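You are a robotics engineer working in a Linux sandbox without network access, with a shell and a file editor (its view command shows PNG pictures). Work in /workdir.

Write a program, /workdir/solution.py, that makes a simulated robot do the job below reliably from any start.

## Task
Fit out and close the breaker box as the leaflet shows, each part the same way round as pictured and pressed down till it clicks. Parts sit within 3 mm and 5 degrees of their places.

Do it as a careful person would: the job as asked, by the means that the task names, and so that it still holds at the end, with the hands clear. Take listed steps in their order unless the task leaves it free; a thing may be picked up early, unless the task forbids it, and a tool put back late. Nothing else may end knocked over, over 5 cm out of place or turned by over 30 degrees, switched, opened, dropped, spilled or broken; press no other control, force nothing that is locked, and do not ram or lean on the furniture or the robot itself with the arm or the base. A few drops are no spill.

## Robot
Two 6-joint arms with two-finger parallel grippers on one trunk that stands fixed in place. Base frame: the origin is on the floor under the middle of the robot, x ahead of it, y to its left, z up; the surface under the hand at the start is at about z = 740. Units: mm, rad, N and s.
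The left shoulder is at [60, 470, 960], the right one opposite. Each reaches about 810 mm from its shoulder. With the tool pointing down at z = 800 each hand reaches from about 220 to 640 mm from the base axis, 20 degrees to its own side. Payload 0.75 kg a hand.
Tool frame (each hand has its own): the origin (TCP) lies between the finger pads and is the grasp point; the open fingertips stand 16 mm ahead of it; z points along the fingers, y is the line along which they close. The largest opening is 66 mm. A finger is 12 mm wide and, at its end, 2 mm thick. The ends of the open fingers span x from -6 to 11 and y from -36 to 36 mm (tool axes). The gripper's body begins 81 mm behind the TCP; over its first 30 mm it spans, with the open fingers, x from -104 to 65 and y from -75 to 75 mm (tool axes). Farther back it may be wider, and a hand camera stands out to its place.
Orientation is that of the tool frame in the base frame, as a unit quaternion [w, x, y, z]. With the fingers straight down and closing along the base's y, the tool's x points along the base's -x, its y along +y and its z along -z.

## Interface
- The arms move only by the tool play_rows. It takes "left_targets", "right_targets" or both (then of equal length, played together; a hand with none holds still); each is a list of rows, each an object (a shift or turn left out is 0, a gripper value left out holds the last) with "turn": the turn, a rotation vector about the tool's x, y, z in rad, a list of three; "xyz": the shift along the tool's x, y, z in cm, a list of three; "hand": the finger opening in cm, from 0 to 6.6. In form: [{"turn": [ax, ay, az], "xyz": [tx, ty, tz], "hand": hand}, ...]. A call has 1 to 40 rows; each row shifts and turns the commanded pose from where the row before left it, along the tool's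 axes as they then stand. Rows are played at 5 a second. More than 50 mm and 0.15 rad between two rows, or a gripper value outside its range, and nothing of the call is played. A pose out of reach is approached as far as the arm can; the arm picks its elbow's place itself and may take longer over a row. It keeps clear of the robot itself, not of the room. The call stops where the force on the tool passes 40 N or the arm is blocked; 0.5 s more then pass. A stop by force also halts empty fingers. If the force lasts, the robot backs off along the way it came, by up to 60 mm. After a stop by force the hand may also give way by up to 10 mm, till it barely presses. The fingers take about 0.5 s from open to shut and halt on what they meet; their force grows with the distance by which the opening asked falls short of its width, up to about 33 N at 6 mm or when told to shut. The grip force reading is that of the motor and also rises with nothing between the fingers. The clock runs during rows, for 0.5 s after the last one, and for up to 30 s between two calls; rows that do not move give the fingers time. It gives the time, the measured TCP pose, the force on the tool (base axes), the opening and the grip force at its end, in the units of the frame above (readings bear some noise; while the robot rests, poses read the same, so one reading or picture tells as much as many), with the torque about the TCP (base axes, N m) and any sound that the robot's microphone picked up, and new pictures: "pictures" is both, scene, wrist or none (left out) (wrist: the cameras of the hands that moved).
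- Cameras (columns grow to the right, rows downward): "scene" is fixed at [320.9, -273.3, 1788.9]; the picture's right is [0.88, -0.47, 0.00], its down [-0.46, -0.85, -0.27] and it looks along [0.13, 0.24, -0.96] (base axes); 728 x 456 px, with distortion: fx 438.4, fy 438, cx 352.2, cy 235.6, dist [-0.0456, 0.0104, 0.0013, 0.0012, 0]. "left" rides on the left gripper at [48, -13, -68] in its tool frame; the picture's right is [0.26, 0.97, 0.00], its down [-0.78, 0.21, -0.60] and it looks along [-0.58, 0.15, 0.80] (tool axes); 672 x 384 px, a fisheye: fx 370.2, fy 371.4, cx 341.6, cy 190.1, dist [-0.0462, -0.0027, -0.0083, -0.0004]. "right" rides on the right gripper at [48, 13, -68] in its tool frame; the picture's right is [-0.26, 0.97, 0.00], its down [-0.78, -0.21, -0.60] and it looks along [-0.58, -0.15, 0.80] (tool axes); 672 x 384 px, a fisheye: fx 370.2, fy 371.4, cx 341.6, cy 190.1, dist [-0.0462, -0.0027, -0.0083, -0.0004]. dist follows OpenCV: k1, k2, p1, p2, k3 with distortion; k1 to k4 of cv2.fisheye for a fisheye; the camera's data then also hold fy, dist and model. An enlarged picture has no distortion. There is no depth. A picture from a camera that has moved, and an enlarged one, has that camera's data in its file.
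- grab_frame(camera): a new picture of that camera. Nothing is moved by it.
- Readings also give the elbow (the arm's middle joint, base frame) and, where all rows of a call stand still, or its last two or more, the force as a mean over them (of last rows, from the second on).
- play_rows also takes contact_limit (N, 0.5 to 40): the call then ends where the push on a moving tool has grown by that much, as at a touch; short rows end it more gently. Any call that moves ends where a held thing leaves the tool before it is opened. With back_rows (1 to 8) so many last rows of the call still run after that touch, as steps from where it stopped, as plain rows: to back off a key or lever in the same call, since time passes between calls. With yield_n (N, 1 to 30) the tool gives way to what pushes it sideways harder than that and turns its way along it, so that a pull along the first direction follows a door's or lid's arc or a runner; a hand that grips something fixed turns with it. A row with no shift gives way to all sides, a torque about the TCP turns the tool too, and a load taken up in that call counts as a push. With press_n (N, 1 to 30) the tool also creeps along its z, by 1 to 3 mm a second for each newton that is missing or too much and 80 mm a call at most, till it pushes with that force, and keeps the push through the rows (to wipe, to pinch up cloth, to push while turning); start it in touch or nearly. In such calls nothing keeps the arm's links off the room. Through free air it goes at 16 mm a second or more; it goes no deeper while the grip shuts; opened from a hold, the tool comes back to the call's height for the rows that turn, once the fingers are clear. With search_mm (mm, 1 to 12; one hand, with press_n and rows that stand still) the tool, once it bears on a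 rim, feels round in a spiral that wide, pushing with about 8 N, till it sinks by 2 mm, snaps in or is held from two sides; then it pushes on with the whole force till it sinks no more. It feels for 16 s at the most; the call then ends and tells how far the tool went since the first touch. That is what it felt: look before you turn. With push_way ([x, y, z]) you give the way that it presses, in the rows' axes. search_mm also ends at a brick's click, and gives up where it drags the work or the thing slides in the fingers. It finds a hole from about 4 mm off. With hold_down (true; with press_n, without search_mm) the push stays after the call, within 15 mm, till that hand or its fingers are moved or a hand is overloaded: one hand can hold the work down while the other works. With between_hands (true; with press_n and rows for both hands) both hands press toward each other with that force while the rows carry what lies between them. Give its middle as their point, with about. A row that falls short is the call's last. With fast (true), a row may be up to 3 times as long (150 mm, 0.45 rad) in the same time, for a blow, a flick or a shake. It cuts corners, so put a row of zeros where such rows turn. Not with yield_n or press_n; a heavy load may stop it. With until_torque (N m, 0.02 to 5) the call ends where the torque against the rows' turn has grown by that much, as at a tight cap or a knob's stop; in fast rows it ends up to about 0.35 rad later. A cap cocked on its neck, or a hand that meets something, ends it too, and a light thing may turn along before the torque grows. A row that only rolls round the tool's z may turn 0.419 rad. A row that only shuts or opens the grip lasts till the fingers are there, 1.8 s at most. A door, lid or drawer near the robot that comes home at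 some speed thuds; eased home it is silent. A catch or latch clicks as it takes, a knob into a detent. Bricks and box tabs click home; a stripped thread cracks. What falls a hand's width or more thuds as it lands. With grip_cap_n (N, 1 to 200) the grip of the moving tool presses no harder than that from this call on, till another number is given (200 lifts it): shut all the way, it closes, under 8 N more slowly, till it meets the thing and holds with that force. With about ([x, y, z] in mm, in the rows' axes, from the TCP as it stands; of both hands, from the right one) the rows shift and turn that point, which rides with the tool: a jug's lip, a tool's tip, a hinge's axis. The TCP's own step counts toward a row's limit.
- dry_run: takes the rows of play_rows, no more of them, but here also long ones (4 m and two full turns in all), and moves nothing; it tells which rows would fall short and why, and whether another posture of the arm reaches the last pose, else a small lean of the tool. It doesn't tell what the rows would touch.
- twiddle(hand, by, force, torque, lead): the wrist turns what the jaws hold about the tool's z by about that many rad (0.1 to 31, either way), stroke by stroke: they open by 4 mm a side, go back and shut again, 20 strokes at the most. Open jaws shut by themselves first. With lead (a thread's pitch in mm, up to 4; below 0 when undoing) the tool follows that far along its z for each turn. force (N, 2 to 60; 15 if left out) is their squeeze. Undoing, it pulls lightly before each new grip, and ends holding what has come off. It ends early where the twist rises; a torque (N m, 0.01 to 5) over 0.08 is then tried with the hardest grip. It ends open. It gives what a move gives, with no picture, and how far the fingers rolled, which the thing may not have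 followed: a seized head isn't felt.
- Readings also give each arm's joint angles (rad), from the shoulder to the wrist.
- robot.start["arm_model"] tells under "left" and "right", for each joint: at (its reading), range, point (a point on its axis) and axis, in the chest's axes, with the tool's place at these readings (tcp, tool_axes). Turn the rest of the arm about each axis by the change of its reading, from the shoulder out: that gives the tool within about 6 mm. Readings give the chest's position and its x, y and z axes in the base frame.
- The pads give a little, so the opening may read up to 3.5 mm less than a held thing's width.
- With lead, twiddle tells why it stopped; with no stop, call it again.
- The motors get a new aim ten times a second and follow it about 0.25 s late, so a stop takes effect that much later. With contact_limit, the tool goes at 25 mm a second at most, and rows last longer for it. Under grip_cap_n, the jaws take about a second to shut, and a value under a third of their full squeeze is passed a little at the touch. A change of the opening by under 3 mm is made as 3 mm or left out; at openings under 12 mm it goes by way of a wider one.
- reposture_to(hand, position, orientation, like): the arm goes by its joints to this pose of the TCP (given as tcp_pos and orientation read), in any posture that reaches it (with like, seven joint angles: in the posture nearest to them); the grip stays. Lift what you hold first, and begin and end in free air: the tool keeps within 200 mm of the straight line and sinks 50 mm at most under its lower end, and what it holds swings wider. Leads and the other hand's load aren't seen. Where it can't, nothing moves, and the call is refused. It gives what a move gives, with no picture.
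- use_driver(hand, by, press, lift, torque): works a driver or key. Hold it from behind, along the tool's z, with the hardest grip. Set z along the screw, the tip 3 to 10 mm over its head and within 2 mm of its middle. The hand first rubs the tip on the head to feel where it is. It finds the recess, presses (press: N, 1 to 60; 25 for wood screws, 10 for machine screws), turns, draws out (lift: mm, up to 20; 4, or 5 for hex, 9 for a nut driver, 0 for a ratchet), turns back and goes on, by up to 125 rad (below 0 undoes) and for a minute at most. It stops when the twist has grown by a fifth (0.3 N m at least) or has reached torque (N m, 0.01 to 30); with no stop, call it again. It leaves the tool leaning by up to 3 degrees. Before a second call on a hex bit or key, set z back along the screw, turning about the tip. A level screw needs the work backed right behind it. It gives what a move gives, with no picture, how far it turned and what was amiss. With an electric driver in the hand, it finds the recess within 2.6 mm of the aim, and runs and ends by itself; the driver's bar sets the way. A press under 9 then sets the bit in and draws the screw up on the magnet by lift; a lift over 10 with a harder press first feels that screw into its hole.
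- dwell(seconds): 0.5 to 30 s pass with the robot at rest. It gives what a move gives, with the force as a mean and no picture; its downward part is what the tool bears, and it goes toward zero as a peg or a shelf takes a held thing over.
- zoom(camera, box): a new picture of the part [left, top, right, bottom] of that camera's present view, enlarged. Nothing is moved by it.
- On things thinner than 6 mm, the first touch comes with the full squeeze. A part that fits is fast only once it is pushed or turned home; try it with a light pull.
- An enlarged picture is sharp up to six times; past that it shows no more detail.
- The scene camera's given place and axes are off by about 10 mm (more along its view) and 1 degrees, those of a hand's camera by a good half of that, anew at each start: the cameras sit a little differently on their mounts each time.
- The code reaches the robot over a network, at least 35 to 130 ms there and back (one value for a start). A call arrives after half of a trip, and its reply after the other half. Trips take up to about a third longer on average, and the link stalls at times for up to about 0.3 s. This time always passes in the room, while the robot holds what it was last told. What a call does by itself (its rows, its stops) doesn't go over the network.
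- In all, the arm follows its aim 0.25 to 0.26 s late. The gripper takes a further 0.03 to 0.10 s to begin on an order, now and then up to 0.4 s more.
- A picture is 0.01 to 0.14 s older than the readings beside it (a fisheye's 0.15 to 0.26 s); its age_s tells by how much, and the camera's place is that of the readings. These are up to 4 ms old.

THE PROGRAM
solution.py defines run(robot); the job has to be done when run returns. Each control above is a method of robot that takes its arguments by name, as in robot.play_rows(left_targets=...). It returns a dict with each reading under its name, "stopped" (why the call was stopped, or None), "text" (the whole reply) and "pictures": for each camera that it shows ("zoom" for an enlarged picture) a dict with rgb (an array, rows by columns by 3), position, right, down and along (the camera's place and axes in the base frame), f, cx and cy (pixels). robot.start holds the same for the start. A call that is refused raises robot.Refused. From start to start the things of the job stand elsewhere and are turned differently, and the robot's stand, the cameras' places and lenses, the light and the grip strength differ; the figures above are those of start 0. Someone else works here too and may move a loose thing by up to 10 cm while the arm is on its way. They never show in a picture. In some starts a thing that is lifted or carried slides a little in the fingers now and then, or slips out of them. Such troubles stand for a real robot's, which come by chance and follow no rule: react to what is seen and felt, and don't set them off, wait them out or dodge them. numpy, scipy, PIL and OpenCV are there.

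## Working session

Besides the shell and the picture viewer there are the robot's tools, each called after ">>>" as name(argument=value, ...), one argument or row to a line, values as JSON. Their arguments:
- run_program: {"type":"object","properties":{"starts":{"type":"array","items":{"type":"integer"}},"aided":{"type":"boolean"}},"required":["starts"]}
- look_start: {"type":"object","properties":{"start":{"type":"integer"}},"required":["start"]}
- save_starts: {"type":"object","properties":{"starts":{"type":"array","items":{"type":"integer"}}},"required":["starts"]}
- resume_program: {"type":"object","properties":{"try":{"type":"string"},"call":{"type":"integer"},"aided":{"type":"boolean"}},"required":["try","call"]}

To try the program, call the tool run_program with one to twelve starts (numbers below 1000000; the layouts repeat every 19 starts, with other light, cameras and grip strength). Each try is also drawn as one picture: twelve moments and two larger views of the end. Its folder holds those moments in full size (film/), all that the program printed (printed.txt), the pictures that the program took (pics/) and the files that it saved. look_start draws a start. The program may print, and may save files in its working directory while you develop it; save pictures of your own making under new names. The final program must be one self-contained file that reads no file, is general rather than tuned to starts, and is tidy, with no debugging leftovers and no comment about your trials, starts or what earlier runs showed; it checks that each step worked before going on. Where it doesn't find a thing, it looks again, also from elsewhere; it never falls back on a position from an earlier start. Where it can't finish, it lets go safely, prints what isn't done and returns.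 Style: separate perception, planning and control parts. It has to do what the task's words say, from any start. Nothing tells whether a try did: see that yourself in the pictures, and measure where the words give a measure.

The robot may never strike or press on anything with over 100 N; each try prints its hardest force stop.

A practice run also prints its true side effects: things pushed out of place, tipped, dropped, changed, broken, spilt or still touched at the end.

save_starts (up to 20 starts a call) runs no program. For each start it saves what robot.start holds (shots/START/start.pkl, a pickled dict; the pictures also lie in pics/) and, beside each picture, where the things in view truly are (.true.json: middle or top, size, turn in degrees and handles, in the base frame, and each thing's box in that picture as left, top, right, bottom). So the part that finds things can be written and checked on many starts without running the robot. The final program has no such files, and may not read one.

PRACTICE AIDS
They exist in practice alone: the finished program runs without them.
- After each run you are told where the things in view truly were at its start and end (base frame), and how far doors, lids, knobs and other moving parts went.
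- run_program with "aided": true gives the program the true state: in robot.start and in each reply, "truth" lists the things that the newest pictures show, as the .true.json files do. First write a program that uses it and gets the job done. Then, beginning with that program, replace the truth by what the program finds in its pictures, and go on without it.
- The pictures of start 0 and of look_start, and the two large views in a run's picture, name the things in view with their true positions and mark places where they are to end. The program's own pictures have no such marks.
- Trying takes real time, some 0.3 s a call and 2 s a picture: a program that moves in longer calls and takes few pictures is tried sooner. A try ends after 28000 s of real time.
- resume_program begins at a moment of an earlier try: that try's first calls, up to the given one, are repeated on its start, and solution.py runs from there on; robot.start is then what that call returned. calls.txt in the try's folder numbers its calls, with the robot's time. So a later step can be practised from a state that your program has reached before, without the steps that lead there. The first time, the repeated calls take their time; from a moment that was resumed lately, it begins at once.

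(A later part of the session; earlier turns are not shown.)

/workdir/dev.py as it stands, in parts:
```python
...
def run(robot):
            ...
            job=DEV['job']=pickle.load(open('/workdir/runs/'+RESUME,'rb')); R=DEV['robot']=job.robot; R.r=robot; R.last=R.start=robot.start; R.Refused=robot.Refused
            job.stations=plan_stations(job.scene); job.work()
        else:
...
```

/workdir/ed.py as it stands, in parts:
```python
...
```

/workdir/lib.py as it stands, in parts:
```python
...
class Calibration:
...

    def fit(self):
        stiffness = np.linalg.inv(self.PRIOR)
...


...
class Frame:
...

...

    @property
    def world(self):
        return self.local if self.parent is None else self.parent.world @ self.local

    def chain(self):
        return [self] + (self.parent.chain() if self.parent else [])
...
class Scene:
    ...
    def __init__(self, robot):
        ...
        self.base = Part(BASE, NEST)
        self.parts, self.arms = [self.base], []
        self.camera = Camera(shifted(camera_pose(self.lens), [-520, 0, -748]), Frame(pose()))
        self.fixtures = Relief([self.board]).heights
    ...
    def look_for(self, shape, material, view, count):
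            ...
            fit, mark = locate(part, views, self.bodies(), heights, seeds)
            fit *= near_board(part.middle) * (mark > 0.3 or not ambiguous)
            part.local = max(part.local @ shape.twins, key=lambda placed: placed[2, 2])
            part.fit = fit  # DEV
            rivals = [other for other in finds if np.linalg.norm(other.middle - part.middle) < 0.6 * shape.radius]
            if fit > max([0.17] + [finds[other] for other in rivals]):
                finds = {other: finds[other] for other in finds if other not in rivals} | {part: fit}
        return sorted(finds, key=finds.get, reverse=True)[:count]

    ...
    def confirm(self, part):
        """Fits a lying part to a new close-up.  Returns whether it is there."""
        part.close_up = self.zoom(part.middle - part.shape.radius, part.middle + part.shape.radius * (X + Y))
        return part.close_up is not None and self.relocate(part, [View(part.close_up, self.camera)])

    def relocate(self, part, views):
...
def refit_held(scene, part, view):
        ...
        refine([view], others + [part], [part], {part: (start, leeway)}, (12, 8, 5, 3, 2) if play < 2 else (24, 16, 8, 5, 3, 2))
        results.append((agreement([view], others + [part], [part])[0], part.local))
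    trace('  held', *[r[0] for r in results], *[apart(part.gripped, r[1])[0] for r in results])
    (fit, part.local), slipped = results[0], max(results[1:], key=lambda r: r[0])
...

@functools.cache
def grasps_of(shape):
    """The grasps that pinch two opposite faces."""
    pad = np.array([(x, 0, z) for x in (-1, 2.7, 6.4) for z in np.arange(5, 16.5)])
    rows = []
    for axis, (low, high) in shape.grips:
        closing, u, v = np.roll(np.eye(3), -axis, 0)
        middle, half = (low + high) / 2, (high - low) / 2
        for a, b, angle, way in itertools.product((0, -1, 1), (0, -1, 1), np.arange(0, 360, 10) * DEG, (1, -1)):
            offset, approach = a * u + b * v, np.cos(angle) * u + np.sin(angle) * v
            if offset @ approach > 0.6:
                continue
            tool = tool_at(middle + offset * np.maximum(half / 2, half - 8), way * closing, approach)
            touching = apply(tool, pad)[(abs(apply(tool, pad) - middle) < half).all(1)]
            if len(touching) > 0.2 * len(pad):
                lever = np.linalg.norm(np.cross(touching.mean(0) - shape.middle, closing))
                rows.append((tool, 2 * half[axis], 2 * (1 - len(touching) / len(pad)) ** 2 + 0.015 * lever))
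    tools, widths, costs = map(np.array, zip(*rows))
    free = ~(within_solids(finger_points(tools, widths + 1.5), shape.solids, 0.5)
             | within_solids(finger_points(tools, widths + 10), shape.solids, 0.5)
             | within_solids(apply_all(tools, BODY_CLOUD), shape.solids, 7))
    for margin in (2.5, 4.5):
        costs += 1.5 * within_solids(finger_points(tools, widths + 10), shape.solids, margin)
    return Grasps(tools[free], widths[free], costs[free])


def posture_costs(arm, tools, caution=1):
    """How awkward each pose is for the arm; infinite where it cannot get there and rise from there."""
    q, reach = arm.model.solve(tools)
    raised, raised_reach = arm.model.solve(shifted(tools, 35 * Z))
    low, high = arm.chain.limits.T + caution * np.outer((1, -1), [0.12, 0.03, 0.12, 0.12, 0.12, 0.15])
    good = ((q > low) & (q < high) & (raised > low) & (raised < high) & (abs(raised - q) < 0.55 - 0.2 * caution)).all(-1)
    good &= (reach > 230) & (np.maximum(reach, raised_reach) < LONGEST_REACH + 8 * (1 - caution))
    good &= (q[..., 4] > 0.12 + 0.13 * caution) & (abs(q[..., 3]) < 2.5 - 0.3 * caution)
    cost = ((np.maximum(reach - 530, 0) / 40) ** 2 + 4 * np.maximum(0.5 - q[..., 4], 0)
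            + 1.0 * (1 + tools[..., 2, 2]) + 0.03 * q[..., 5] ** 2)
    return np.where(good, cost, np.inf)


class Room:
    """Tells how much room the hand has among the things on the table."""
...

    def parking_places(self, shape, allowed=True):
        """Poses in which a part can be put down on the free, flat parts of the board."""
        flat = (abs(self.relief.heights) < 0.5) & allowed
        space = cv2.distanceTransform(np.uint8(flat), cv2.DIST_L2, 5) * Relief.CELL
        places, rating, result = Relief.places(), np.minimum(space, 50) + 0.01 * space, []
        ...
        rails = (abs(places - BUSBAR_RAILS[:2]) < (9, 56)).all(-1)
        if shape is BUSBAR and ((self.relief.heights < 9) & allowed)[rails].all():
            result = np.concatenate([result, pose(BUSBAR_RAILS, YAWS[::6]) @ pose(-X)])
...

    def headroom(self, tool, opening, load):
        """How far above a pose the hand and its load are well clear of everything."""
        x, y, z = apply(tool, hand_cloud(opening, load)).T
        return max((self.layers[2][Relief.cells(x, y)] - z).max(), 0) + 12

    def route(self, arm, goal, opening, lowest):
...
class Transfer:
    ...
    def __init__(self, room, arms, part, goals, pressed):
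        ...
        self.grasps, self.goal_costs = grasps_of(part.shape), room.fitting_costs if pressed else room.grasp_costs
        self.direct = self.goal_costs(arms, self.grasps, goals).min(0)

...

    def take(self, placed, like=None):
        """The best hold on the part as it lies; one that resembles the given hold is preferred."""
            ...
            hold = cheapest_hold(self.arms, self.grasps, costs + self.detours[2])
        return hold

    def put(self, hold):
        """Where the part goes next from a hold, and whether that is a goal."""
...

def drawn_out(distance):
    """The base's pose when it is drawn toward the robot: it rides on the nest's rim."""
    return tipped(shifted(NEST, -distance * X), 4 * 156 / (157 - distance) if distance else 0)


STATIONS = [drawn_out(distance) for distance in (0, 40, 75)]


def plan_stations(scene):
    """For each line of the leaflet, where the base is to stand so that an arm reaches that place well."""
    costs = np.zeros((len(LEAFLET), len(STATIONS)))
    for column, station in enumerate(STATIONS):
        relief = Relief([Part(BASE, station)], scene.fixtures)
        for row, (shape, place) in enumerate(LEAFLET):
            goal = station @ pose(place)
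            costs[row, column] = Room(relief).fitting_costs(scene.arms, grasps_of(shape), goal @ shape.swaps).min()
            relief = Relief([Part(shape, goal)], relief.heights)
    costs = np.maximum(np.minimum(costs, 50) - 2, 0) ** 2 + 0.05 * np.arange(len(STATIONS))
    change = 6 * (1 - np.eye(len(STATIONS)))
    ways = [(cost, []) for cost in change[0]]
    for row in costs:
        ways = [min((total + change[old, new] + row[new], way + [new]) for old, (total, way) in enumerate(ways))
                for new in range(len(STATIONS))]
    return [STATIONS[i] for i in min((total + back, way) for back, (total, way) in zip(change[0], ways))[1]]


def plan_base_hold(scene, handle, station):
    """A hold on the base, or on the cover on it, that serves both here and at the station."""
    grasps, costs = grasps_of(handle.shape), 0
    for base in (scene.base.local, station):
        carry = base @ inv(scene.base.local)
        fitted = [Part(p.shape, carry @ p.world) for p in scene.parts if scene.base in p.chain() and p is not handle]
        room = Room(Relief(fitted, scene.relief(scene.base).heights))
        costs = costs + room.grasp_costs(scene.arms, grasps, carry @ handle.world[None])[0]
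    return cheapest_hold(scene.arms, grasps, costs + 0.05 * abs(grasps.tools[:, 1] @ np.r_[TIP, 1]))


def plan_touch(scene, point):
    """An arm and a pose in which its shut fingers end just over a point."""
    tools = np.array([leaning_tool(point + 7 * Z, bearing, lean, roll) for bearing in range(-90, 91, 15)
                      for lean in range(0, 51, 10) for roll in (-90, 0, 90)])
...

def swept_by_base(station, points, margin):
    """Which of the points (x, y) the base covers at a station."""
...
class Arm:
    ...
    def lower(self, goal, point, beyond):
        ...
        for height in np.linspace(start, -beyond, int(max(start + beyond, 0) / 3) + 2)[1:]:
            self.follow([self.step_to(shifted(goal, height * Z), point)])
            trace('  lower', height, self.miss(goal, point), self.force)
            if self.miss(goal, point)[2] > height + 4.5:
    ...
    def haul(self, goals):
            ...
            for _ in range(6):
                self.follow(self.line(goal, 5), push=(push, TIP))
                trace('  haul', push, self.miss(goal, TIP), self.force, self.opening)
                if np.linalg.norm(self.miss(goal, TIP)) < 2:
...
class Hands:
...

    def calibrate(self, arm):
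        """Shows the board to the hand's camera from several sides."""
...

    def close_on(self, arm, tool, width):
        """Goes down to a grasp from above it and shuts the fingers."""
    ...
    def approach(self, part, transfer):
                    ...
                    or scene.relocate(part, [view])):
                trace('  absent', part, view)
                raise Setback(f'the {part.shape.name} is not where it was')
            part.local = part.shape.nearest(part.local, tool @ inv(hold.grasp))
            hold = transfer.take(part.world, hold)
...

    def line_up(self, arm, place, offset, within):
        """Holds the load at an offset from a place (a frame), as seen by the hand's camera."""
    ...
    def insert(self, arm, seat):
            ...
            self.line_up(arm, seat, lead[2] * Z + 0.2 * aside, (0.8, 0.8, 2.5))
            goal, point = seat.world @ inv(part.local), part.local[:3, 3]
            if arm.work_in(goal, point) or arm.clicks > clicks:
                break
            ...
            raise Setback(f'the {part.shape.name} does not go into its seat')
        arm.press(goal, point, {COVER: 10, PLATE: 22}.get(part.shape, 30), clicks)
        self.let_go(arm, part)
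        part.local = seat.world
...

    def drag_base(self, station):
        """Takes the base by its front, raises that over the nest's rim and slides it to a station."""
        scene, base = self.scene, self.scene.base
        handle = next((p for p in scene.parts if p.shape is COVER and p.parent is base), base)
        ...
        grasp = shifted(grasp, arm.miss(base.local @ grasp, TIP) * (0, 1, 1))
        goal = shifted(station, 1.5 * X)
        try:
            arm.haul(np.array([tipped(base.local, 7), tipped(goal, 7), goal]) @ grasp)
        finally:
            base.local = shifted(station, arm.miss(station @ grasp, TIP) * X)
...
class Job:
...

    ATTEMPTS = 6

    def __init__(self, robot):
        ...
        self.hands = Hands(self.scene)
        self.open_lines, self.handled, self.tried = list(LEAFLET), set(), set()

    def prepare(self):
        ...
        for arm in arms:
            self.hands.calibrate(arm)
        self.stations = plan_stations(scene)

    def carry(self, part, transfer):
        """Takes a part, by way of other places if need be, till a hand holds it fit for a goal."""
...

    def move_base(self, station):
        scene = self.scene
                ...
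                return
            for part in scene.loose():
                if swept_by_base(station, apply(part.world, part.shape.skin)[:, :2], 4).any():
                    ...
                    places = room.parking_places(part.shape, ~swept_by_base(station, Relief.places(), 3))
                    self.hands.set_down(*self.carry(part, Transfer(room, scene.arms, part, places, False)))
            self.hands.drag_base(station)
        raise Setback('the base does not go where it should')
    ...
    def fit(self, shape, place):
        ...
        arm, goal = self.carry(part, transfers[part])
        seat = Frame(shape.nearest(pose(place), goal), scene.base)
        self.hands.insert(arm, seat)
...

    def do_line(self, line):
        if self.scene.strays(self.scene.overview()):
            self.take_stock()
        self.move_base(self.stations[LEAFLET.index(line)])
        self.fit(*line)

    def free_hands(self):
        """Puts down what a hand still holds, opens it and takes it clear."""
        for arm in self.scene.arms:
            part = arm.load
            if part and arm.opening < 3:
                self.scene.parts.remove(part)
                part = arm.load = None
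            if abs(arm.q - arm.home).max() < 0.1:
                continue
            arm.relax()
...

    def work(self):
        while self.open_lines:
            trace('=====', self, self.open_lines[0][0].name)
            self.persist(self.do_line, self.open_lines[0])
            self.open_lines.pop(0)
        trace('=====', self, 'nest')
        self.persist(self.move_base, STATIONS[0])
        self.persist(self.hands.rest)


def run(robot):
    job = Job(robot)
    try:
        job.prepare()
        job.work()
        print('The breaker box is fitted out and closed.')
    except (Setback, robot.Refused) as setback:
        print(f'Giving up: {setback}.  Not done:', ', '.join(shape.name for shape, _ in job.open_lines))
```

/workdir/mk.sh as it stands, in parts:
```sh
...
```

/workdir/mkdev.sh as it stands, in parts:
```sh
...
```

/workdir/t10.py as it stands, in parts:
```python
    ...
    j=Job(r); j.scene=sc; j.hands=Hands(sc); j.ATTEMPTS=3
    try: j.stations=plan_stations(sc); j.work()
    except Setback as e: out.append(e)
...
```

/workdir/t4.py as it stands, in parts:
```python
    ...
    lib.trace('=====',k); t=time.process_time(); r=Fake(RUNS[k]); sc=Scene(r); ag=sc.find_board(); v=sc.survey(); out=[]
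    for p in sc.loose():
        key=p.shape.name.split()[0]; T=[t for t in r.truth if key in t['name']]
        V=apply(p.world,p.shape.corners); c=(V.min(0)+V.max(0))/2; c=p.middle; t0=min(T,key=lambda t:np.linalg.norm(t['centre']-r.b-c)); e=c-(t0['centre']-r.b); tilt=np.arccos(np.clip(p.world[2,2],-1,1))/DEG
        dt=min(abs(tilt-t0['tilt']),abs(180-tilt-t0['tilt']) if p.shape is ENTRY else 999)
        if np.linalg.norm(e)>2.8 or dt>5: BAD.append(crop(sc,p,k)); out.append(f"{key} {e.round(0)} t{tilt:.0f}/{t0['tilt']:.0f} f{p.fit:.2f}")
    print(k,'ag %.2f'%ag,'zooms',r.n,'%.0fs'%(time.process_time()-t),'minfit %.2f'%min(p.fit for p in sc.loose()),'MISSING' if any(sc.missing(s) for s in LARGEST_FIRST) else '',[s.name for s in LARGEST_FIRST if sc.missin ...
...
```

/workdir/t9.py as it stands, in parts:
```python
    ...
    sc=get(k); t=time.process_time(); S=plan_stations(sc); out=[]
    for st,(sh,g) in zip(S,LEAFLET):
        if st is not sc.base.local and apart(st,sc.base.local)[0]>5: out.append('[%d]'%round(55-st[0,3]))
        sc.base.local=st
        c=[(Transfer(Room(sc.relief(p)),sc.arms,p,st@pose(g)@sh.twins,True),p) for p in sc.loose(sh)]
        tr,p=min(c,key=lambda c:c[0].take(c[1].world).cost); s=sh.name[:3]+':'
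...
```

```bash
cd /workdir && cat > tmp/x.py <<'EOF'
from ed import *
# ---- perception
sub('f',
'''        self.parts, self.arms = [self.base], []
''','''        self.parts, self.arms, self.phantoms = [self.base], [], []
''',
'''            fit *= near_board(part.middle) * (mark > 0.3 or not ambiguous)
''','''            fit *= near_board(part.middle) * (mark > 0.3 or not ambiguous)
            fit *= 0.5 if apply(part.world, shape.corners)[:, 2].min() > 30 and abs(part.middle[1]) > 130 else 1
            misled = 0 if view.camera.parent else sum(np.linalg.norm(part.middle - at) < 20 for at in self.phantoms)
''',
'''            if fit > max([0.17] + [finds[other] for other in rivals]):
                finds = {other: finds[other] for other in finds if other not in rivals} | {part: fit}
''','''            if fit > 0.17 and misled < 2 and all(fit / 2 ** misled > finds[other] for other in rivals):
                finds = {other: finds[other] for other in finds if other not in rivals} | {part: fit / 2 ** misled}
''',
'''        """Fits a lying part to a new close-up.  Returns whether it is there."""
        part.close_up = self.zoom(part.middle - part.shape.radius, part.middle + part.shape.radius * (X + Y))
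        return part.close_up is not None and self.relocate(part, [View(part.close_up, self.camera)])
''','''        """Fits a lying part to a new close-up.  Returns whether it may be there: one that is hidden may."""
        part.close_up = self.zoom(part.middle - part.shape.radius, part.middle + part.shape.radius * (X + Y))
        if part.close_up:
            view = View(part.close_up, self.camera)
            if Evidence(view, self.bodies(part)).support(part)[0] > 0.45:
                return self.relocate(part, [view])
        part.close_up = None
        return True

    def dismiss(self, part):
        """Forgets a part that proved not to be there, and notes the place so as not to be misled again."""
        self.parts.remove(part)
        self.phantoms.append(part.middle)
''',
'''        results.append((agreement([view], others + [part], [part])[0], part.local))
''','''        slide = np.linalg.norm(apply(start, shape.middle) - apply(part.gripped, shape.middle))
        results.append((agreement([view], others + [part], [part])[0] / (1 + slide / 25 + apart(start, part.gripped)[1]), part.local))
''')
# ---- planning
span('g','def drawn_out','def plan_base_hold','''def drawn_out(distance):
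    """The base's pose when it is drawn toward the robot: it rides on the nest's rim, then on the busbar's rails too."""
    x = NEST[0, 3] - distance
    slope = 0 if distance < 4 else min(4 / max(x + 102, 1), 4 / 81.5)
    return pose([x, 0, 4 - slope * (x + 24) if slope else 0], rot(Y * slope))


STATIONS = [drawn_out(distance) for distance in (0, 40, 75, 110, 145)]


def plan_stations(scene):
    """For each line of the leaflet, where the base is to stand so that an arm reaches that place well."""
    costs = np.zeros((len(LEAFLET), len(STATIONS)))
    for column, station in enumerate(STATIONS):
        relief = Relief([Part(BASE, station)], scene.fixtures)
        for row, (shape, place) in enumerate(LEAFLET):
            goal = station @ pose(place)
            costs[row, column] = Room(relief).fitting_costs(scene.arms, grasps_of(shape)._replace(caution=1.3),
                                                            goal @ shape.swaps).min()
            relief = Relief([Part(shape, goal)], relief.heights)
    trace('station costs', *costs.T.clip(0, 99).round().astype(int))
    costs = np.maximum(np.minimum(costs, 50) - 2, 0) ** 2 + (0, 0.05, 0.1, 1.5, 8)
    on_rails = np.arange(len(STATIONS)) > 2
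    change = 6 * (1 - np.eye(len(STATIONS))) + 12 * (on_rails[:, None] != on_rails)
    ways = [(cost, []) for cost in change[0]]
    for row in costs:
        ways = [min((total + change[old, new] + row[new], way + [new]) for old, (total, way) in enumerate(ways))
                for new in range(len(STATIONS))]
    way = min((total + back, way) for back, (total, way) in zip(change[0], ways))[1]
    return {line: STATIONS[i] for line, i in zip(LEAFLET, way)}


def plan_fitting(scene, shape, place):
    """The transfer of the part that is best placed for a seat; one that lies in the base goes first."""
    goals = scene.base.local @ pose(place) @ shape.swaps
    transfers = [Transfer(Room(scene.relief(part)), scene.arms, part, goals, True) for part in scene.loose(shape)]
    return min(transfers, key=lambda t: min(t.cost, 99) - 100 * swept_by_base(scene.base.local, t.part.middle[:2], 8))


def plan_other_station(scene, line):
    """The nearest station at which a line can be done although it cannot be here, or None."""
    here, found = scene.base.local, None
    for station in sorted(STATIONS, key=lambda s: apart(s, here)[0])[1:3]:
        scene.base.local = station
        if found is None and np.isfinite(plan_fitting(scene, *line).cost):
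            found = station
    scene.base.local = here
    return found


''')
sub('g','''    def take(self, placed, like=None):''','''    @property
    def cost(self):
        return self.take(self.part.world).cost

    def take(self, placed, like=None):''')
span('g','def plan_touch','def swept_by_base','''@functools.cache
def touches():
    """The shut fingers, ending just over the origin at all leans."""
    tools = np.array([leaning_tool(7 * Z, bearing, lean, roll) for bearing in range(-90, 91, 15)
                      for lean in range(0, 61, 10) for roll in (-90, 0, 90)])
    return Grasps(tools, np.full(len(tools), -6), 4 * (1 + tools[:, 2, 2]))


def plan_touch(scene, point):
    """An arm and a pose in which its shut fingers end just over a point."""
    hold = cheapest_hold(scene.arms, touches(), Room(scene.relief()).grasp_costs(scene.arms, touches(), pose(point)[None])[0])
    return hold._replace(grasp=shifted(hold.grasp, point))


def pushes_on(part):
    """Level pushes on a lying part: where each begins, its stroke, and the pose in which it leaves the part."""
    points = (apply(part.world, part.shape.skin) - part.middle) * (1, 1, 0)
    for (way, side, _), share, length in itertools.product(YAWS.transpose(0, 2, 1), (0.12, 0.5, 0.88), (18, 40)):
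        lever = np.interp(share, (0, 1), ((points @ side).min(), (points @ side).max()))
        start = contact = lever * side + (points @ way + 10 * np.maximum(abs(points @ side - lever) - 6, 0)).min() * way
        turn = np.eye(3)
        for _ in range(4):
            turn = rot(np.cross(contact, way * length / 4) / (0.3 * part.shape.radius ** 2 + start @ start)) @ turn
            contact = turn @ start
        start = start + part.middle
        yield start, way * length, pose(start + way * length, turn) @ pose(-start) @ part.world


def plan_nudge(scene, transfer):
    """A push that leaves a part easier to take: the arm, the shut fingers' pose at its start, and its stroke."""
    part, room, best = transfer.part, transfer.room, (np.inf, None)
    starts, strokes, outcomes = map(np.array, zip(*pushes_on(part)))
    outcomes, around = lay_down(part.shape, outcomes, room.relief.heights)[0], Room(scene.relief())
    middles = outcomes[:, :3] @ np.r_[part.shape.middle, 1]
    costs = np.array([min(transfer.take(outcome).cost, 60) for outcome in outcomes])
    costs += 0.3 * np.maximum(middles[:, 2] - part.middle[2] - 2, 0) ** 2
    costs += 0.3 * np.maximum(abs(middles[:, :2]) - (130, 380), 0).sum(1)
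    for i, run_up in itertools.product(np.argsort(costs)[:24], (8, 16, 24, 32, 44)):
        way = np.linspace(starts[i] - run_up * unit(strokes[i]), starts[i] + strokes[i] - (run_up - 7) * unit(strokes[i]), 3)
        way[:, 2] = max(room.layers[2][Relief.cells(*way.T[:2])].max(), apply(part.world, part.shape.corners)[:, 2].min() + 2,
                        part.middle[2] - 10)
        total = around.grasp_costs(scene.arms, touches(), pose(way[:1]))[0] + costs[i] + 0.4 * run_up
        if total.min() < best[0]:
            hold = cheapest_hold(scene.arms, touches(), total + room.grasp_costs(scene.arms, touches(), pose(way[1:])).max(0))
            if hold.cost < best[0] and way[0, 2] < part.middle[2] + 2:
                best = (hold.cost, (hold.arm, shifted(hold.grasp, way[0]), way[-1] - way[0]))
                trace('  nudge?', hold.cost, costs[i], way[0], way[-1] - way[0], hold.grasp[:3, 2])
                plan_nudge.outcome = outcomes[i]  # DEV
    if best[1] is None:
        raise Setback(f'there is no getting at the {part.shape.name}')
    return best[1]


''')
# ---- control
sub('h',
'''            self.follow([self.step_to(shifted(goal, height * Z), point)])
''','''            if self.miss(goal, point)[2] > height + 1:
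                self.follow([self.step_to(shifted(goal, height * Z), point)])
''',
'''                self.follow(self.line(goal, 5), push=(push, TIP))
''','''                try:
                    self.follow(self.line(goal, 4), push=(push, TIP))
                except Stopped:
                    push = np.zeros(3)
''')
sub('i',
'''                trace('  absent', part, view)
''','''                trace('  absent', part, view)
                scene.dismiss(part)
''',
'''                return hold
        raise Setback''','''                return hold
        part.missed.append(hold.grasp)
        raise Setback''',
'''            goal, point = seat.world @ inv(part.local), part.local[:3, 3]
''','''            goal, point = shifted(seat.world, -0.1 * aside) @ inv(part.local), part.local[:3, 3]
''',
'''        arm.press(goal, point, {COVER: 10, PLATE: 22}.get(part.shape, 30), clicks)
''','''        hardest = {COVER: 10, PLATE: 22}.get(part.shape, 30)
        arm.press(goal, point, hardest, clicks)
        for shove in (2, 4):
            if aside.any() and arm.clicks == clicks and not arm.pops:
                # A part in the row clicks only where it stands right against its neighbour.
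                arm.glide(shifted(goal, 3 * Z), 2)
                arm.glide(shifted(goal, 3 * Z + shove * Y), 1)
                arm.work_in(shifted(goal, shove * Y), point)
                arm.press(shifted(goal, shove / 2 * Y), point, hardest, clicks)
''',
'''    def drag_base(self, station):
        """Takes the base by its front, raises that over the nest's rim and slides it to a station."""
''','''    def nudge(self, transfer):
        """Pushes a part a little way with the fingertips, to where it is easier to take."""
        arm, tool, stroke = plan_nudge(self.scene, transfer)
        height = self.hover(arm, tool, 0)
        self.look(arm)
        arm.settle(shifted(tool, height * Z), TIP, (2, 2, 5), 4)
        arm.glide(shifted(tool, 7 * Z), 5)
        arm.lower(tool, TIP, 0)
        arm.glide(shifted(tool, stroke), 3)
        arm.glide(shifted(tool, stroke - 8 * unit(stroke)), 4)
        self.withdraw(arm)

    def drag_base(self, station):
        """Takes the base by its front and slides it to a station; on the way out, the front is raised over the rim."""
''',
'''            arm.haul(np.array([tipped(base.local, 7), tipped(goal, 7), goal]) @ grasp)
''','''            arm.haul(np.array(way + [goal]) @ grasp)
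''',
'''        goal = shifted(station, 1.5 * X)
''','''        goal = shifted(station, 1.5 * X)
        way = [tipped(base.local, 7), tipped(goal, 7)] if goal[0, 3] < base.local[0, 3] - 9 else [tipped(goal, 2)]
''')
span('i','    def calibrate(self','    def close_on','''    def look_round(self, arm, sights):
        """Views from the hand's camera; a sight is the fingertips' place, bearing, lean and roll, as for the left arm."""
        self.rest(arm)
        for point, bearing, lean, roll in sights:
            tool = leaning_tool(np.multiply(point, (1, arm.side, 1)), bearing * arm.side, lean, roll * arm.side)
            arm.swing([arm.joints_for(within_reach(arm, tool, 570))])
            yield self.look(arm)

    def calibrate(self, arm):
        """Shows the board to the hand's camera from several sides."""
        sights = [((-20, 60, 190), -30, 0, 0), ((0, 20, 130), -45, 25, 60), ((0, 60, 120), -45, 20, -70),
                  ((-40, 250, 150), 0, 0, 0), ((-40, 120, 170), -20, 15, 30), ((0, 150, 150), -30, 25, -30)]
        if not any(len(arm.model.sightings) >= 4 for _ in self.look_round(arm, 2 * sights)):
            raise Setback(f"the {arm.name} hand's camera does not find the board")

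    def search_for(self, shape):
        """Looks over the table with the hands' cameras for a part that the scene camera does not show."""
        sights = [((x, y, 210), 0, 0, 0) for x, y in ((80, 340), (80, 170), (60, 20), (-130, 60), (-130, 300))]
        for arm in self.arms:
            for view in self.look_round(arm, sights):
                self.scene.discover(view)
                trace('  search', view, *self.scene.loose(shape))
                if self.scene.loose(shape):
                    return
        raise Setback(f'no {shape.name} is to be seen')

''')
# ---- job
span('j','    def carry(self','    def move_base','''    def carry(self, transfer):
        """Takes a part, by way of other places if need be, till a hand holds it fit for a goal."""
        part = transfer.part
        self.handled.add(part)
        if np.isinf(transfer.cost) or len(part.missed) > 2:
            part.missed = []
            self.hands.nudge(transfer)
            raise Setback(f'the {part.shape.name} had to be pushed free')
        for _ in range(6):
            hold = self.hands.pick(part, transfer)
            place, final = transfer.put(hold)
            trace('put', final, place[:3, 3], place[2, :3])
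            if final:
                return hold.arm, place
            self.hands.set_down(hold.arm, place)
        raise Setback(f'the {part.shape.name} cannot be turned the right way')

''')
sub('j','self.carry(part, Transfer(room','self.carry(Transfer(room','ATTEMPTS = 6','ATTEMPTS = 10')
span('j','    def fit(self','        seat = Frame','''    def fit(self, transfer, place):
        scene, part, shape = self.scene, transfer.part, transfer.shape
        if abs(part.local[2, 2]) < 0.7 and part not in self.tried:
            part.local = min(part.local @ shape.twins, key=lambda placed: transfer.take(placed).cost)
        arm, goal = self.carry(transfer)
''')
span('j','    def do_line(self','    def free_hands','''    def do_line(self, line):
        scene, (shape, place) = self.scene, line
        if scene.strays(scene.overview()) or not scene.loose(shape):
            self.take_stock()
        if not scene.loose(shape):
            self.hands.search_for(shape)
        self.move_base(self.stations[line])
        transfer = plan_fitting(scene, *line)
        if np.isinf(transfer.cost) and (station := plan_other_station(scene, line)) is not None:
            self.stations[line] = station
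            self.move_base(station)
            transfer = plan_fitting(scene, *line)
        self.fit(transfer, place)

''')
sub('t9.py','for st,(sh,g) in zip(S,LEAFLET):','for (sh,g),st in S.items():',
"""        sc.base.local=st
""","""        for p in sc.loose():
            if swept_by_base(st, apply(p.world, p.shape.skin)[:, :2], 4).any():
                room = Room(sc.relief(p)); tr=Transfer(room,sc.arms,p,room.parking_places(p.shape, ~swept_by_base(st, Relief.places(), 3)),False); out.append('evict:'+p.shape.name[:3]+'%.0f'%tr.cost); p.local=tr.put(tr.take(p.world))[0]
        sc.base.local=st
""",
"""            if not np.isfinite(h.cost): s+='FAIL'; break
""","""            if not np.isfinite(h.cost):
                s+='NUDGE'
                try: plan_nudge(sc,tr); p.local=plan_nudge.outcome; continue
                except Setback: s+='FAIL'; break
""")
EOF
python3 - < tmp/x.py; ./mkdev.sh; export OPENBLAS_NUM_THREADS=1; python3 t9.py 16 12; cat tmp/t4_16.log | sed -E 's/ +/ /g'
```

```text
station costs [ 1 99 99 99 1 99 99 99 99 99 99 2 2 99 99] [ 0 2 99 99 1 4 99 99 99 99 99 1 1 99 99] [ 0 1 2 99 0 2 3 3 4 99 99 1 1 99 8] [0 0 1 6 0 1 2 2 2 3 3 1 1 5 5] [0 0 1 2 0 0 1 1 2 1 1 1 1 4 3]Traceback (most recent call last):
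  File "/workdir/t9.py", line 18, in <module>
    try: plan_nudge(sc,tr); p.local=plan_nudge.outcome; continue
         ~~~~~~~~~~^^^^^^^
  File "/workdir/lib.py", line 1727, in plan_nudge
    costs += 0.3 * np.maximum(middles[:, 2] - part.middle[2] - 2, 0) ** 2
numpy._core._exceptions._UFuncOutputCastingError: Cannot cast ufunc 'add' output from dtype('float64') to dtype('int64') with casting rule 'same_kind'
```

```bash
cd /workdir && sed -i 's/costs = np.array(\[min(transfer.take(outcome).cost, 60) for outcome in outcomes\])/costs = np.minimum([transfer.take(outcome).cost for outcome in outcomes], 60)/' src/g_plan.py; ./mkdev.sh; export OPENBLAS_NUM_THREADS=1; python3 t9.py 16 12; cat tmp/t4_16.log | sed -E 's/ +/ /g'
```

```text
16 16s cab:6R(l51>l40 w34)L(l30>l30 w14) [110] evict:bus6 cab:7R(l1>l60 w34)R(l40>l40 w14) neu:8R(l20>l20 w12)L(l40>l37 w52) ear:NUDGENUDGENUDGENUDGENUDGE mai:20L(l40>l40 w45)L(l0>l0 w45)L(l40>l50 w45)L(l20>l17 w36) saf:NUDGEL(l54>l60 w38)R(l0>l0 w38)R(l50>l40 w45)L(l50>l50 w45) ora:3L(l40>l40 w45) bla:3L(l40>l40 w45) bla:4L(l30>l30 w45) gre:4L(l39>l40 w45) gre:5L(l40>l40 w45) bus:3L(l20>l67 w18) cov:3R(l60>l60 w8) bla:6R(l47>l50 w50) bla:7R(l21>l70 w50)
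12 16s cab:7R(l50>l40 w34)L(l30>l30 w14) cab:6R(l40>l50 w34)R(l20>l20 w14) [110] evict:bus2 neu:NUDGENUDGENUDGENUDGENUDGE [75] ear:2R(l40>l37 w52) mai:NUDGEL(l41>l40 w45)L(l40>l37 w36) saf:25L(l32>l40 w38)L(l10>l10 w38)L(l30>l60 w45)L(l10>l10 w36)L(l40>l40 w45) ora:6L(l40>l40 w45) bla:9L(l2>l0 w18)R(l50>l50 w18)R(l50>l50 w45) bla:6L(l50>l50 w45) gre:9L(l1>l0 w18)R(l50>l50 w18)R(l50>l50 w45) gre:9L(l1>l0 w18)R(l50>l50 w18)R(l40>l40 w45) bus:2R(l40>l47 w18) cov:1R(l30>l30 w8) bla:2R(l28>l30 w50) bla:2R(l34>l30 w50)
station costs [ 1 99 99 99 1 99 99 99 99 99 99 2 2 99 99] [ 0 2 99 99 1 4 99 99 99 99 99 1 1 99 99] [ 0 1 2 99 0 2 3 3 4 99 99 1 1 99 8] [0 0 1 6 0 1 2 2 2 3 3 1 1 5 5] [0 0 1 2 0 0 1 1 2 1 1 1 1 4 3]
 nudge? 65.18 60.00 [ -73.8 -319.6 6.1] [25. 0. 0.] [ 0.34 0. -0.94]
 nudge? 65.12 60.00 [ -74.01 -299.83 6.1 ] [25. 0. 0.] [ 0.34 0. -0.94]
 nudge? 65.11 60.00 [ -74.01 -299.83 6.1 ] [47. 0. 0.] [ 0.34 0. -0.94]
 nudge? 64.31 60.00 [ -72.83 -329.54 6.1 ] [21.65 12.5 0. ] [ 0.12 0.12 -0.98]
 nudge? 64.24 60.00 [ -73.94 -307.82 6.1 ] [21.65 12.5 0. ] [ 0.34 0. -0.94]
 nudge? 64.24 60.00 [ -73.94 -307.82 6.1 ] [40.7 23.5 0. ] [ 0.34 0. -0.94]
 nudge? 63.98 60.00 [ -64.78 -335.63 6.1 ] [12.5 21.65 0. ] [ 0.04 0.17 -0.98]
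 nudge? 65.25 60.00 [ -67.61 -305.24 5.28] [25. 0. 0.] [ 0.33 0.09 -0.94]
 nudge? 65.22 60.00 [ -73.66 -285.03 5.28] [25. 0. 0.] [ 0.33 0.09 -0.94]
 nudge? 64.86 60.00 [ -79.02 -264.82 5.28] [25. 0. 0.] [ 0.34 0. -0.94]
 nudge? 63.98 60.00 [ -58.86 -319.95 5.28] [12.5 21.65 0. ] [ 0.04 0.17 -0.98]
 nudge? 64.20 60.00 [ -64.66 -290.93 5.28] [25. 0. 0.] [ 0.3 0.17 -0.94]
 nudge? 64.12 60.00 [ -53.56 -303.26 5.28] [12.5 21.65 0. ] [ 0.04 0.17 -0.98]
 nudge? 65.17 60.00 [ -62.74 -276.36 5.28] [25. 0. 0.] [ 0.17 0.3 -0.94]
 nudge? 64.29 60.00 [ -91.45 -247.85 5.28] [47. 0. 0.] [ 0.33 -0.09 -0.94]
 nudge? 64.28 60.00 [ -42.78 -289.08 5.28] [-12.5 21.65 0. ] [ 0.09 0.33 -0.94]
 nudge? 64.28 60.00 [ -42.78 -289.08 5.28] [-23.5 40.7 0. ] [ 0.09 0.33 -0.94]
 nudge? 65.18 60.00 [ -82.91 -241.71 5.28] [25. 0. 0.] [ 0.17 0.3 -0.94]
 nudge? 64.01 60.00 [-111.49 -213.25 5.28] [25. 0. 0.] [ 0.17 -0.04 -0.98]
 nudge? 44.92 28.62 [194.88 257.17 5.39] [-12.5 -21.65 0. ] [ 0.74 -0.2 -0.64]
 nudge? 38.85 28.92 [181.26 243.55 5.39] [-21.65 -12.5 0. ] [ 0.66 -0.38 -0.64]
 nudge? 36.15 29.71 [145.82 244.48 5.39] [-12.5 -21.65 0. ] [ 0.56 -0.32 -0.77]
station costs [ 1 0 99 6 1 99 99 99 99 3 3 1 1 4 5] [ 0 0 99 2 1 3 3 2 2 1 1 1 1 2 2] [ 0 0 99 1 1 2 1 1 1 1 1 1 1 2 1] [0 0 3 1 0 1 1 1 1 1 1 1 1 1 1] [0 0 2 0 0 1 1 1 1 1 1 1 1 1 1]
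 nudge? 65.42 60.00 [ -73.94 -224.86 6.4 ] [25. 0. 0.] [ 0.34 0. -0.94]
 nudge? 65.35 60.00 [ -73.94 -224.86 6.4 ] [47. 0. 0.] [ 0.34 0. -0.94]
 nudge? 64.31 60.00 [ -73.83 -205.13 5. ] [25. 0. 0.] [ 0.34 0. -0.94]
 nudge? 64.31 60.00 [ -73.83 -205.13 5. ] [47. 0. 0.] [ 0.34 0. -0.94]
 nudge? 64.05 60.00 [ -64.88 -240.88 5. ] [12.5 21.65 0. ] [ 0.04 0.17 -0.98]
 nudge? 66.13 60.00 [ -67.69 -210.44 5.18] [25. 0. 0.] [ 0.17 0.04 -0.98]
 nudge? 65.77 60.00 [ -73.37 -190.24 5.18] [25. 0. 0.] [ 0.33 0.09 -0.94]
 nudge? 64.26 60.00 [ -78.34 -170.05 5.18] [25. 0. 0.] [ 0.34 0. -0.94]
 nudge? 64.26 60.00 [ -78.34 -170.05 5.18] [47. 0. 0.] [ 0.34 0. -0.94]
 nudge? 63.98 60.00 [ -58.92 -225.25 5.18] [12.5 21.65 0. ] [ 0.04 0.17 -0.98]
 nudge? 66.08 60.00 [ -62.58 -196.14 5.18] [25. 0. 0.] [ 0.3 0.17 -0.94]
 nudge? 64.92 60.00 [ -84.95 -158.19 5.18] [47. 0. 0.] [ 0.34 0. -0.94]
 nudge? 64.92 60.00 [ -84.95 -158.19 5.18] [25. 0. 0.] [ 0.34 0. -0.94]
 nudge? 64.35 60.00 [ -53.6 -208.65 5.18] [23.5 40.7 0. ] [ 0.04 0.17 -0.98]
 nudge? 64.12 60.00 [ -53.6 -208.65 5.18] [12.5 21.65 0. ] [ 0.04 0.17 -0.98]
 nudge? 66.54 60.00 [ -59.84 -181.6 5.18] [25. 0. 0.] [ 0.17 0.3 -0.94]
 nudge? 65.26 60.00 [ -83.74 -166.97 5.18] [25. 0. 0.] [ 0.17 0.3 -0.94]
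 nudge? 64.02 60.00 [ -90.91 -152.33 5.18] [47. 0. 0.] [ 0.17 -0.04 -0.98]
 nudge? 64.01 60.00 [ -90.91 -152.33 5.18] [25. 0. 0.] [ 0.17 -0.04 -0.98]
 nudge? 64.84 60.00 [ -50. -190.99 5.18] [25. 0. 0.] [ 0.3 0.17 -0.94]
 nudge? 64.41 60.00 [ -74.29 -155.28 5.18] [47. 0. 0.] [ 0.17 0. -0.98]
 nudge? 64.14 60.00 [ -74.29 -155.28 5.18] [25. 0. 0.] [ 0.17 0. -0.98]
 nudge? 22.48 15.68 [131.66 280.01 7.57] [ 0. 25. 0.] [ 0.62 0.17 -0.77]
```

```bash
cd /workdir && cat > tmp/x.py <<'EOF'
from ed import *
span('g','def plan_fitting','def plan_base_hold','''def transfer_to_seat(scene, part, place, station):
    """How a part would get to its place in the base, were that at a station."""
    here, scene.base.local = scene.base.local, station
    room, scene.base.local = Room(scene.relief(part)), here
    return Transfer(room, scene.arms, part, station @ pose(place) @ part.shape.swaps, True)


def plan_fitting(scene, line, station):
    """The transfer of the part that lies best for a line of the leaflet; one that lies in the base goes first."""
    transfers = [transfer_to_seat(scene, part, line[1], station) for part in scene.loose(line[0])]
    return min(transfers, key=lambda t: min(t.cost, 99) - 100 * swept_by_base(station, t.part.middle[:2], 8))


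def plan_other_station(scene, line):
    """A station next to where the base is at which a line can be done, or None."""
    nearest = sorted(STATIONS, key=lambda station: apart(station, scene.base.local)[0])[1:3]
    return next((station for station in nearest if np.isfinite(plan_fitting(scene, line, station).cost)), None)


def plan_clearing(scene, station, stations):
    """A transfer that has to be made before the base goes to a station, or None.

    A part is moved if it lies in the base's way, or if the base would leave no place to hand it over in.
    """
    for (shape, place), its_station in stations.items():
        for part in scene.loose(shape):
            in_the_way = swept_by_base(station, apply(part.world, shape.skin)[:, :2], 4).any()
            if in_the_way or its_station is station and on_rails(station):
                later = transfer_to_seat(scene, part, place, station)
                if in_the_way or np.isinf(later.cost) and np.isfinite(later.direct).any():
                    places, onward, _ = later.detours
                    for slack in (2, 6, 15) + (np.inf,) * bool(in_the_way):
                        good = places[onward <= onward.min(initial=np.inf) + slack]
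                        transfer = Transfer(Room(scene.relief(part)), scene.arms, part, good, False)
                        if np.isfinite(transfer.cost) or np.isinf(slack):
                            return transfer
    return None


''')
sub('g','''STATIONS = [drawn_out''','''def on_rails(station):
    return station[0, 3] + BASE.low[0] < BUSBAR_RAILS[0]


STATIONS = [drawn_out''',
'''    on_rails = np.arange(len(STATIONS)) > 2
    change = 6 * (1 - np.eye(len(STATIONS))) + 12 * (on_rails[:, None] != on_rails)
''','''    change = np.array([[6 * (a is not b) + 12 * (on_rails(a) != on_rails(b)) for a in STATIONS] for b in STATIONS])
''',
'def parking_places(self, shape, allowed=True):','def parking_places(self, shape):',
'''        flat = (abs(self.relief.heights) < 0.5) & allowed
        space = cv2.distanceTransform(np.uint8(flat), cv2''','''        space = cv2.distanceTransform(np.uint8(abs(self.relief.heights) < 0.5), cv2''',
'((self.relief.heights < 9) & allowed)[rails].all()','(self.relief.heights[rails] < 9).all()',
'self.goal_costs(arms, self.grasps, goals).min(0)','self.goal_costs(arms, self.grasps, goals).min(0, initial=np.inf)',
'''(130, 380), 0).sum(1)
''','''(130, 380), 0).sum(1)
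    costs += 0.03 * np.min([np.linalg.norm(middles - arm.model.shoulder[:3, 3], axis=1) for arm in scene.arms], axis=0)
''')
span('j','            for part in scene.loose():','            self.hands.drag_base','''            for _ in scene.loose():
                if not (transfer := plan_clearing(scene, station, self.open_lines)):
                    break
                self.hands.set_down(*self.carry(transfer))
''')
sub('j','self.open_lines, self.handled, self.tried = list(LEAFLET), set(), set()','''self.open_lines = dict.fromkeys(LEAFLET)  # each with the station at which it is to be done
        self.handled, self.tried = set(), set()''',
'self.stations = plan_stations','self.open_lines = plan_stations',
'''        self.move_base(self.stations[line])
        transfer = plan_fitting(scene, *line)
''','''        self.move_base(self.open_lines[line])
        transfer = plan_fitting(scene, line, scene.base.local)
''','''            self.stations[line] = station
            self.move_base(station)
            transfer = plan_fitting(scene, *line)
''','''            self.open_lines[line] = station
            self.move_base(station)
            transfer = plan_fitting(scene, line, scene.base.local)
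''')
span('j','    def work(self):',None,'''    def work(self):
        for line in list(self.open_lines):
            trace('=====', self, line[0].name)
            self.persist(self.do_line, line)
            del self.open_lines[line]

    def tidy_up(self):
        """Puts the base back into its nest and takes the hands clear.  Returns whether it could."""
        trace('=====', self, 'nest')
        try:
            self.persist(self.take_stock if self.open_lines else self.hands.rest)
            self.persist(self.move_base, STATIONS[0])
            self.persist(self.hands.rest)
            return True
        except Setback:
            for arm in self.scene.arms:
                with contextlib.suppress(Setback, self.robot.Refused):
                    self.hands.give_up(arm)
            return False


def run(robot):
    job = Job(robot)
    try:
        job.prepare()
        job.work()
    except (Setback, robot.Refused) as setback:
        print(f'Giving up: {setback}.')
    undone = [f'fitting the {shape.name}' for shape, _ in job.open_lines] + ['tidying up'] * (not job.tidy_up())
    print('Not done: ' + ', '.join(undone) if undone else 'The breaker box is fitted out and closed.')
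''')
sub('j','            self.persist(self.take_stock if self.open_lines else self.hands.rest)\n','            if self.open_lines:\n                self.persist(self.free_hands)\n',
'            self.hands.calibrate(arm)\n','            self.persist(self.hands.calibrate, arm)\n')
sub('i','''    def line_up(self''','''    def give_up(self, arm):
        """Lowers any load onto what is beneath it, lets go and takes the hand clear."""
        if arm.load:
            drop = Room(self.scene.relief()).gap_below(arm.tool, arm.opening, arm.load)
            arm.glide(shifted(arm.tool, -max(drop, 0) * Z), 4)
        arm.grip(arm.opening + 12)
        arm.load = None
        self.withdraw(arm)
        self.rest()

    def line_up(self''')
sub('g','''    def headroom(self, tool, opening, load):
        """How far above a pose the hand and its load are well clear of everything."""
        x, y, z = apply(tool, hand_cloud(opening, load)).T
        return max((self.layers[2][Relief.cells(x, y)] - z).max(), 0) + 12
''','''    def gap_below(self, tool, opening, load):
        x, y, z = apply(tool, hand_cloud(opening, load)).T
        return (z - self.layers[2][Relief.cells(x, y)]).min()

    def headroom(self, tool, opening, load):
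        """How far above a pose the hand and its load are well clear of everything."""
        return max(-self.gap_below(tool, opening, load), 0) + 12
''')
sub('dev.py','job.stations=plan_stations(job.scene); job.work()','job.work(); job.tidy_up()')
span('t9.py','        for p in sc.loose():\n','        sc.base.local=st','''        for _ in range(6):
            tr=st is not sc.base.local and plan_clearing(sc,st,{l:S[l] for l in LEAFLET[LEAFLET.index((sh,g)):]})
            if not tr: break
            p=tr.part; out.append('clear:'+p.shape.name[:3]+'%.0f'%tr.cost); done=False
            while not done: p.local,done=tr.put(tr.take(p.world))
''')
sub('t10.py','j.stations=plan_stations(sc); j.work()','j.open_lines=plan_stations(sc); j.work(); out.append(j.tidy_up())')
EOF
python3 - < tmp/x.py; ./mkdev.sh; export OPENBLAS_NUM_THREADS=1; (python3 t9.py 1 17 0 13 > tmp/t9.log &); python3 t9.py 16 12 8 | sed -E 's/\([^)]*\)//g'; sleep 5; sed -E 's/\([^)]*\)//g' tmp/t9.log;  grep station tmp/t4_1.log | sed -E 's/ +/ /g'
```

```text
16 26s cab:6RL [110] clear:bus6 cab:7RR neu:8RL ear:NUDGENUDGENUDGENUDGENUDGE mai:20LLLL saf:NUDGELRRL ora:3L bla:3L bla:4L gre:4L gre:5L bus:3L cov:3R bla:6R bla:7R
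12 16s cab:7RL cab:6RR [110] clear:neu4 clear:bus2 neu:5L [75] ear:2R mai:NUDGELL saf:25LLLLL ora:6L bla:9LRR bla:6L gre:9LRR gre:9LRR bus:2R cov:1R bla:2R bla:2R
8 9s cab:5RL cab:7RL [75] neu:5RL ear:7RL mai:13LLL saf:14LRLL ora:2L bla:2L bla:2L gre:3L gre:4L bus:1L cov:2R bla:5R bla:7R
1 13s cab:5RL cab:6RR [75] neu:6RL ear:6RR mai:1L saf:12LR ora:3L bla:4L bla:6LL gre:7LR gre:10LLR bus:2L cov:2R bla:3R bla:3R
17 12s cab:4RL cab:10RRL [75] neu:8RL ear:7RL mai:11LLL saf:14LRLL ora:2L bla:2L bla:2L gre:3L gre:4L bus:1L cov:2R bla:5R bla:9R
0 13s cab:1R cab:5RR [75] clear:bus13 neu:8RL [0] ear:4R mai:9LRL saf:7LR ora:5L bla:5LR bla:5LR gre:4R gre:5LR bus:2R cov:2R bla:2R bla:2R
13 9s cab:2L cab:8RRL neu:5RL [75] ear:6R mai:10LLL saf:5LL ora:2L bla:2L bla:2L gre:2L gre:2L bus:15RLL cov:2R bla:3R bla:2R
station costs [ 0 1 99 99 1 4 99 99 99 99 99 2 1 5 7] [ 0 0 5 99 1 2 3 3 3 3 2 1 1 4 4] [0 0 2 3 0 1 2 2 1 1 1 1 1 3 2] [0 0 1 1 0 1 1 1 1 1 1 1 1 1 1] [0 0 1 1 0 0 1 1 1 1 1 1 1 1 1]
station costs [ 0 1 4 99 0 3 4 4 7 99 99 1 1 99 99] [ 0 1 2 99 0 2 2 2 3 4 4 1 1 7 6] [0 0 1 3 0 1 2 2 2 2 2 1 1 5 4] [0 0 0 2 0 0 1 1 1 1 1 1 1 3 2] [0 0 0 1 0 0 1 1 1 1 1 1 0 2 2]
station costs [ 0 0 99 1 1 2 2 1 1 1 1 1 1 2 2] [0 0 6 1 1 1 1 1 1 1 1 1 1 1 1] [0 0 3 1 0 1 1 1 1 1 1 1 1 1 1] [0 0 2 0 0 1 1 1 1 1 1 1 1 1 1] [0 0 1 0 0 0 1 1 1 1 1 1 0 1 1]
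station costs [ 0 0 1 99 0 1 2 2 2 3 3 1 1 5 5] [0 0 1 2 0 0 1 1 2 2 1 1 1 4 3] [0 0 0 1 0 0 1 1 1 1 1 1 1 2 2] [0 0 0 1 0 0 1 1 1 1 1 1 0 1 1] [0 0 0 1 0 0 1 1 1 1 1 1 0 1 1]
```

```bash
cd /workdir && cat > tmp/y.py <<'EOF'
import sys; sys.argv=['',"16"]
from t8 import *
sc=get(16); S=plan_stations(sc); st=STATIONS[3]; p=sc.loose(EARTH_BAR)[0]
def rep(l):
    t=transfer_to_seat(sc,p,(58,-48,3),st); P,o,_=t.detours; print(l,t.cost,t.direct.min(1),np.isfinite(t.direct).sum(1),o.min())
    return t
t=rep('a')
n=sc.loose(NEUTRAL_BAR)[0]; n.parent=sc.base; n.local=pose((58,48,3)); t=rep('neutral in')
for e,y in zip(sc.loose(ENTRY),(60,-60)): e.parent=sc.base; e.local=pose((-76.5,y,6))
t=rep('entries in'); P=t.room.parking_places(p.shape); c=t.room.grasp_costs(sc.arms,t.grasps,P).min(2); m=(P[:,:3]@np.r_[p.shape.middle,1])[:,:2].round()
for u in np.unique(m,axis=0): print(u,c[(m==u).all(1)].min(0),end=';')
EOF
python3 - < tmp/y.py
```

```text
a 12.545157 [4.8 inf] [6 0] 8.566202
neutral in inf [4.8 inf] [6 0] 12.825556
entries in inf [5.96  inf] [4 0] 12.825556
[-124. -280.] [ inf 0.01];[-123. -372.] [ inf 0.01];[ -92. -188.] [2.34 0.03];[ -84. -243.] [ inf 0.03];[ -57. -360.] [ inf 0.02];[ -57. -291.] [ inf 0.03];[ -40. -208.] [ inf 0.07];[  8. 226.] [0.09  inf];[ 14. 171.] [0.29  inf];[ 14. 345.] [0.03  inf];[ 24. 279.] [0.04  inf];[ 80. -66.] [inf inf];[ 80. -11.] [inf inf];[ 80. -10.] [inf inf];[80. 45.] [1.62  inf];[112. 164.] [0.7 inf];
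```

```bash
cd /workdir && cat >> tmp/y.py <<'EOF'
print()
C=t.room.grasp_costs(sc.arms,t.grasps,P); k=np.flatnonzero(np.isfinite(t.direct[0]))
for i in k: print(t.grasps.widths[i],t.grasps.tools[i][:3,2],t.grasps.tools[i][:3,0],apply(t.grasps.tools[i],TIP),t.direct[0,i],C[:,0,i].min())
print(len(P),t.detours[1][:len(P)].min(),[(u,t.detours[1][:len(P)][(m==u).all(1)].min()) for u in np.unique(m,axis=0)][1:9], t.room.grasp_costs(sc.arms,t.grasps,p.world[None]).min(2))
EOF
python3 - < tmp/y.py | tail -5
```

```text
52.0 [ 0.87  0.   -0.5 ] [-0.5   0.   -0.87] [ 0.   0.  17.5] 5.957952499389648 3.8676028
52.0 [-0.87  0.   -0.5 ] [ 0.5   0.   -0.87] [ 0.   0.  17.5] 5.957952499389648 inf
52.0 [ 0.87  0.   -0.5 ] [-0.5   0.   -0.87] [-3.   0.  17.5] 7.019378883361816 3.2702947
52.0 [-0.87  0.   -0.5 ] [ 0.5   0.   -0.87] [ 3.   0.  17.5] 7.019378883361816 inf
237 12.825556 [(array([-123., -372.]), inf), (array([ -92., -188.]), inf), (array([ -84., -243.]), inf), (array([ -57., -360.]), inf), (array([ -57., -291.]), inf), (array([ -40., -208.]), inf), (array([  8., 226.]), 16.948265), (array([ 14., 171.]), 17.215248)] [[ inf 0.02]]
```

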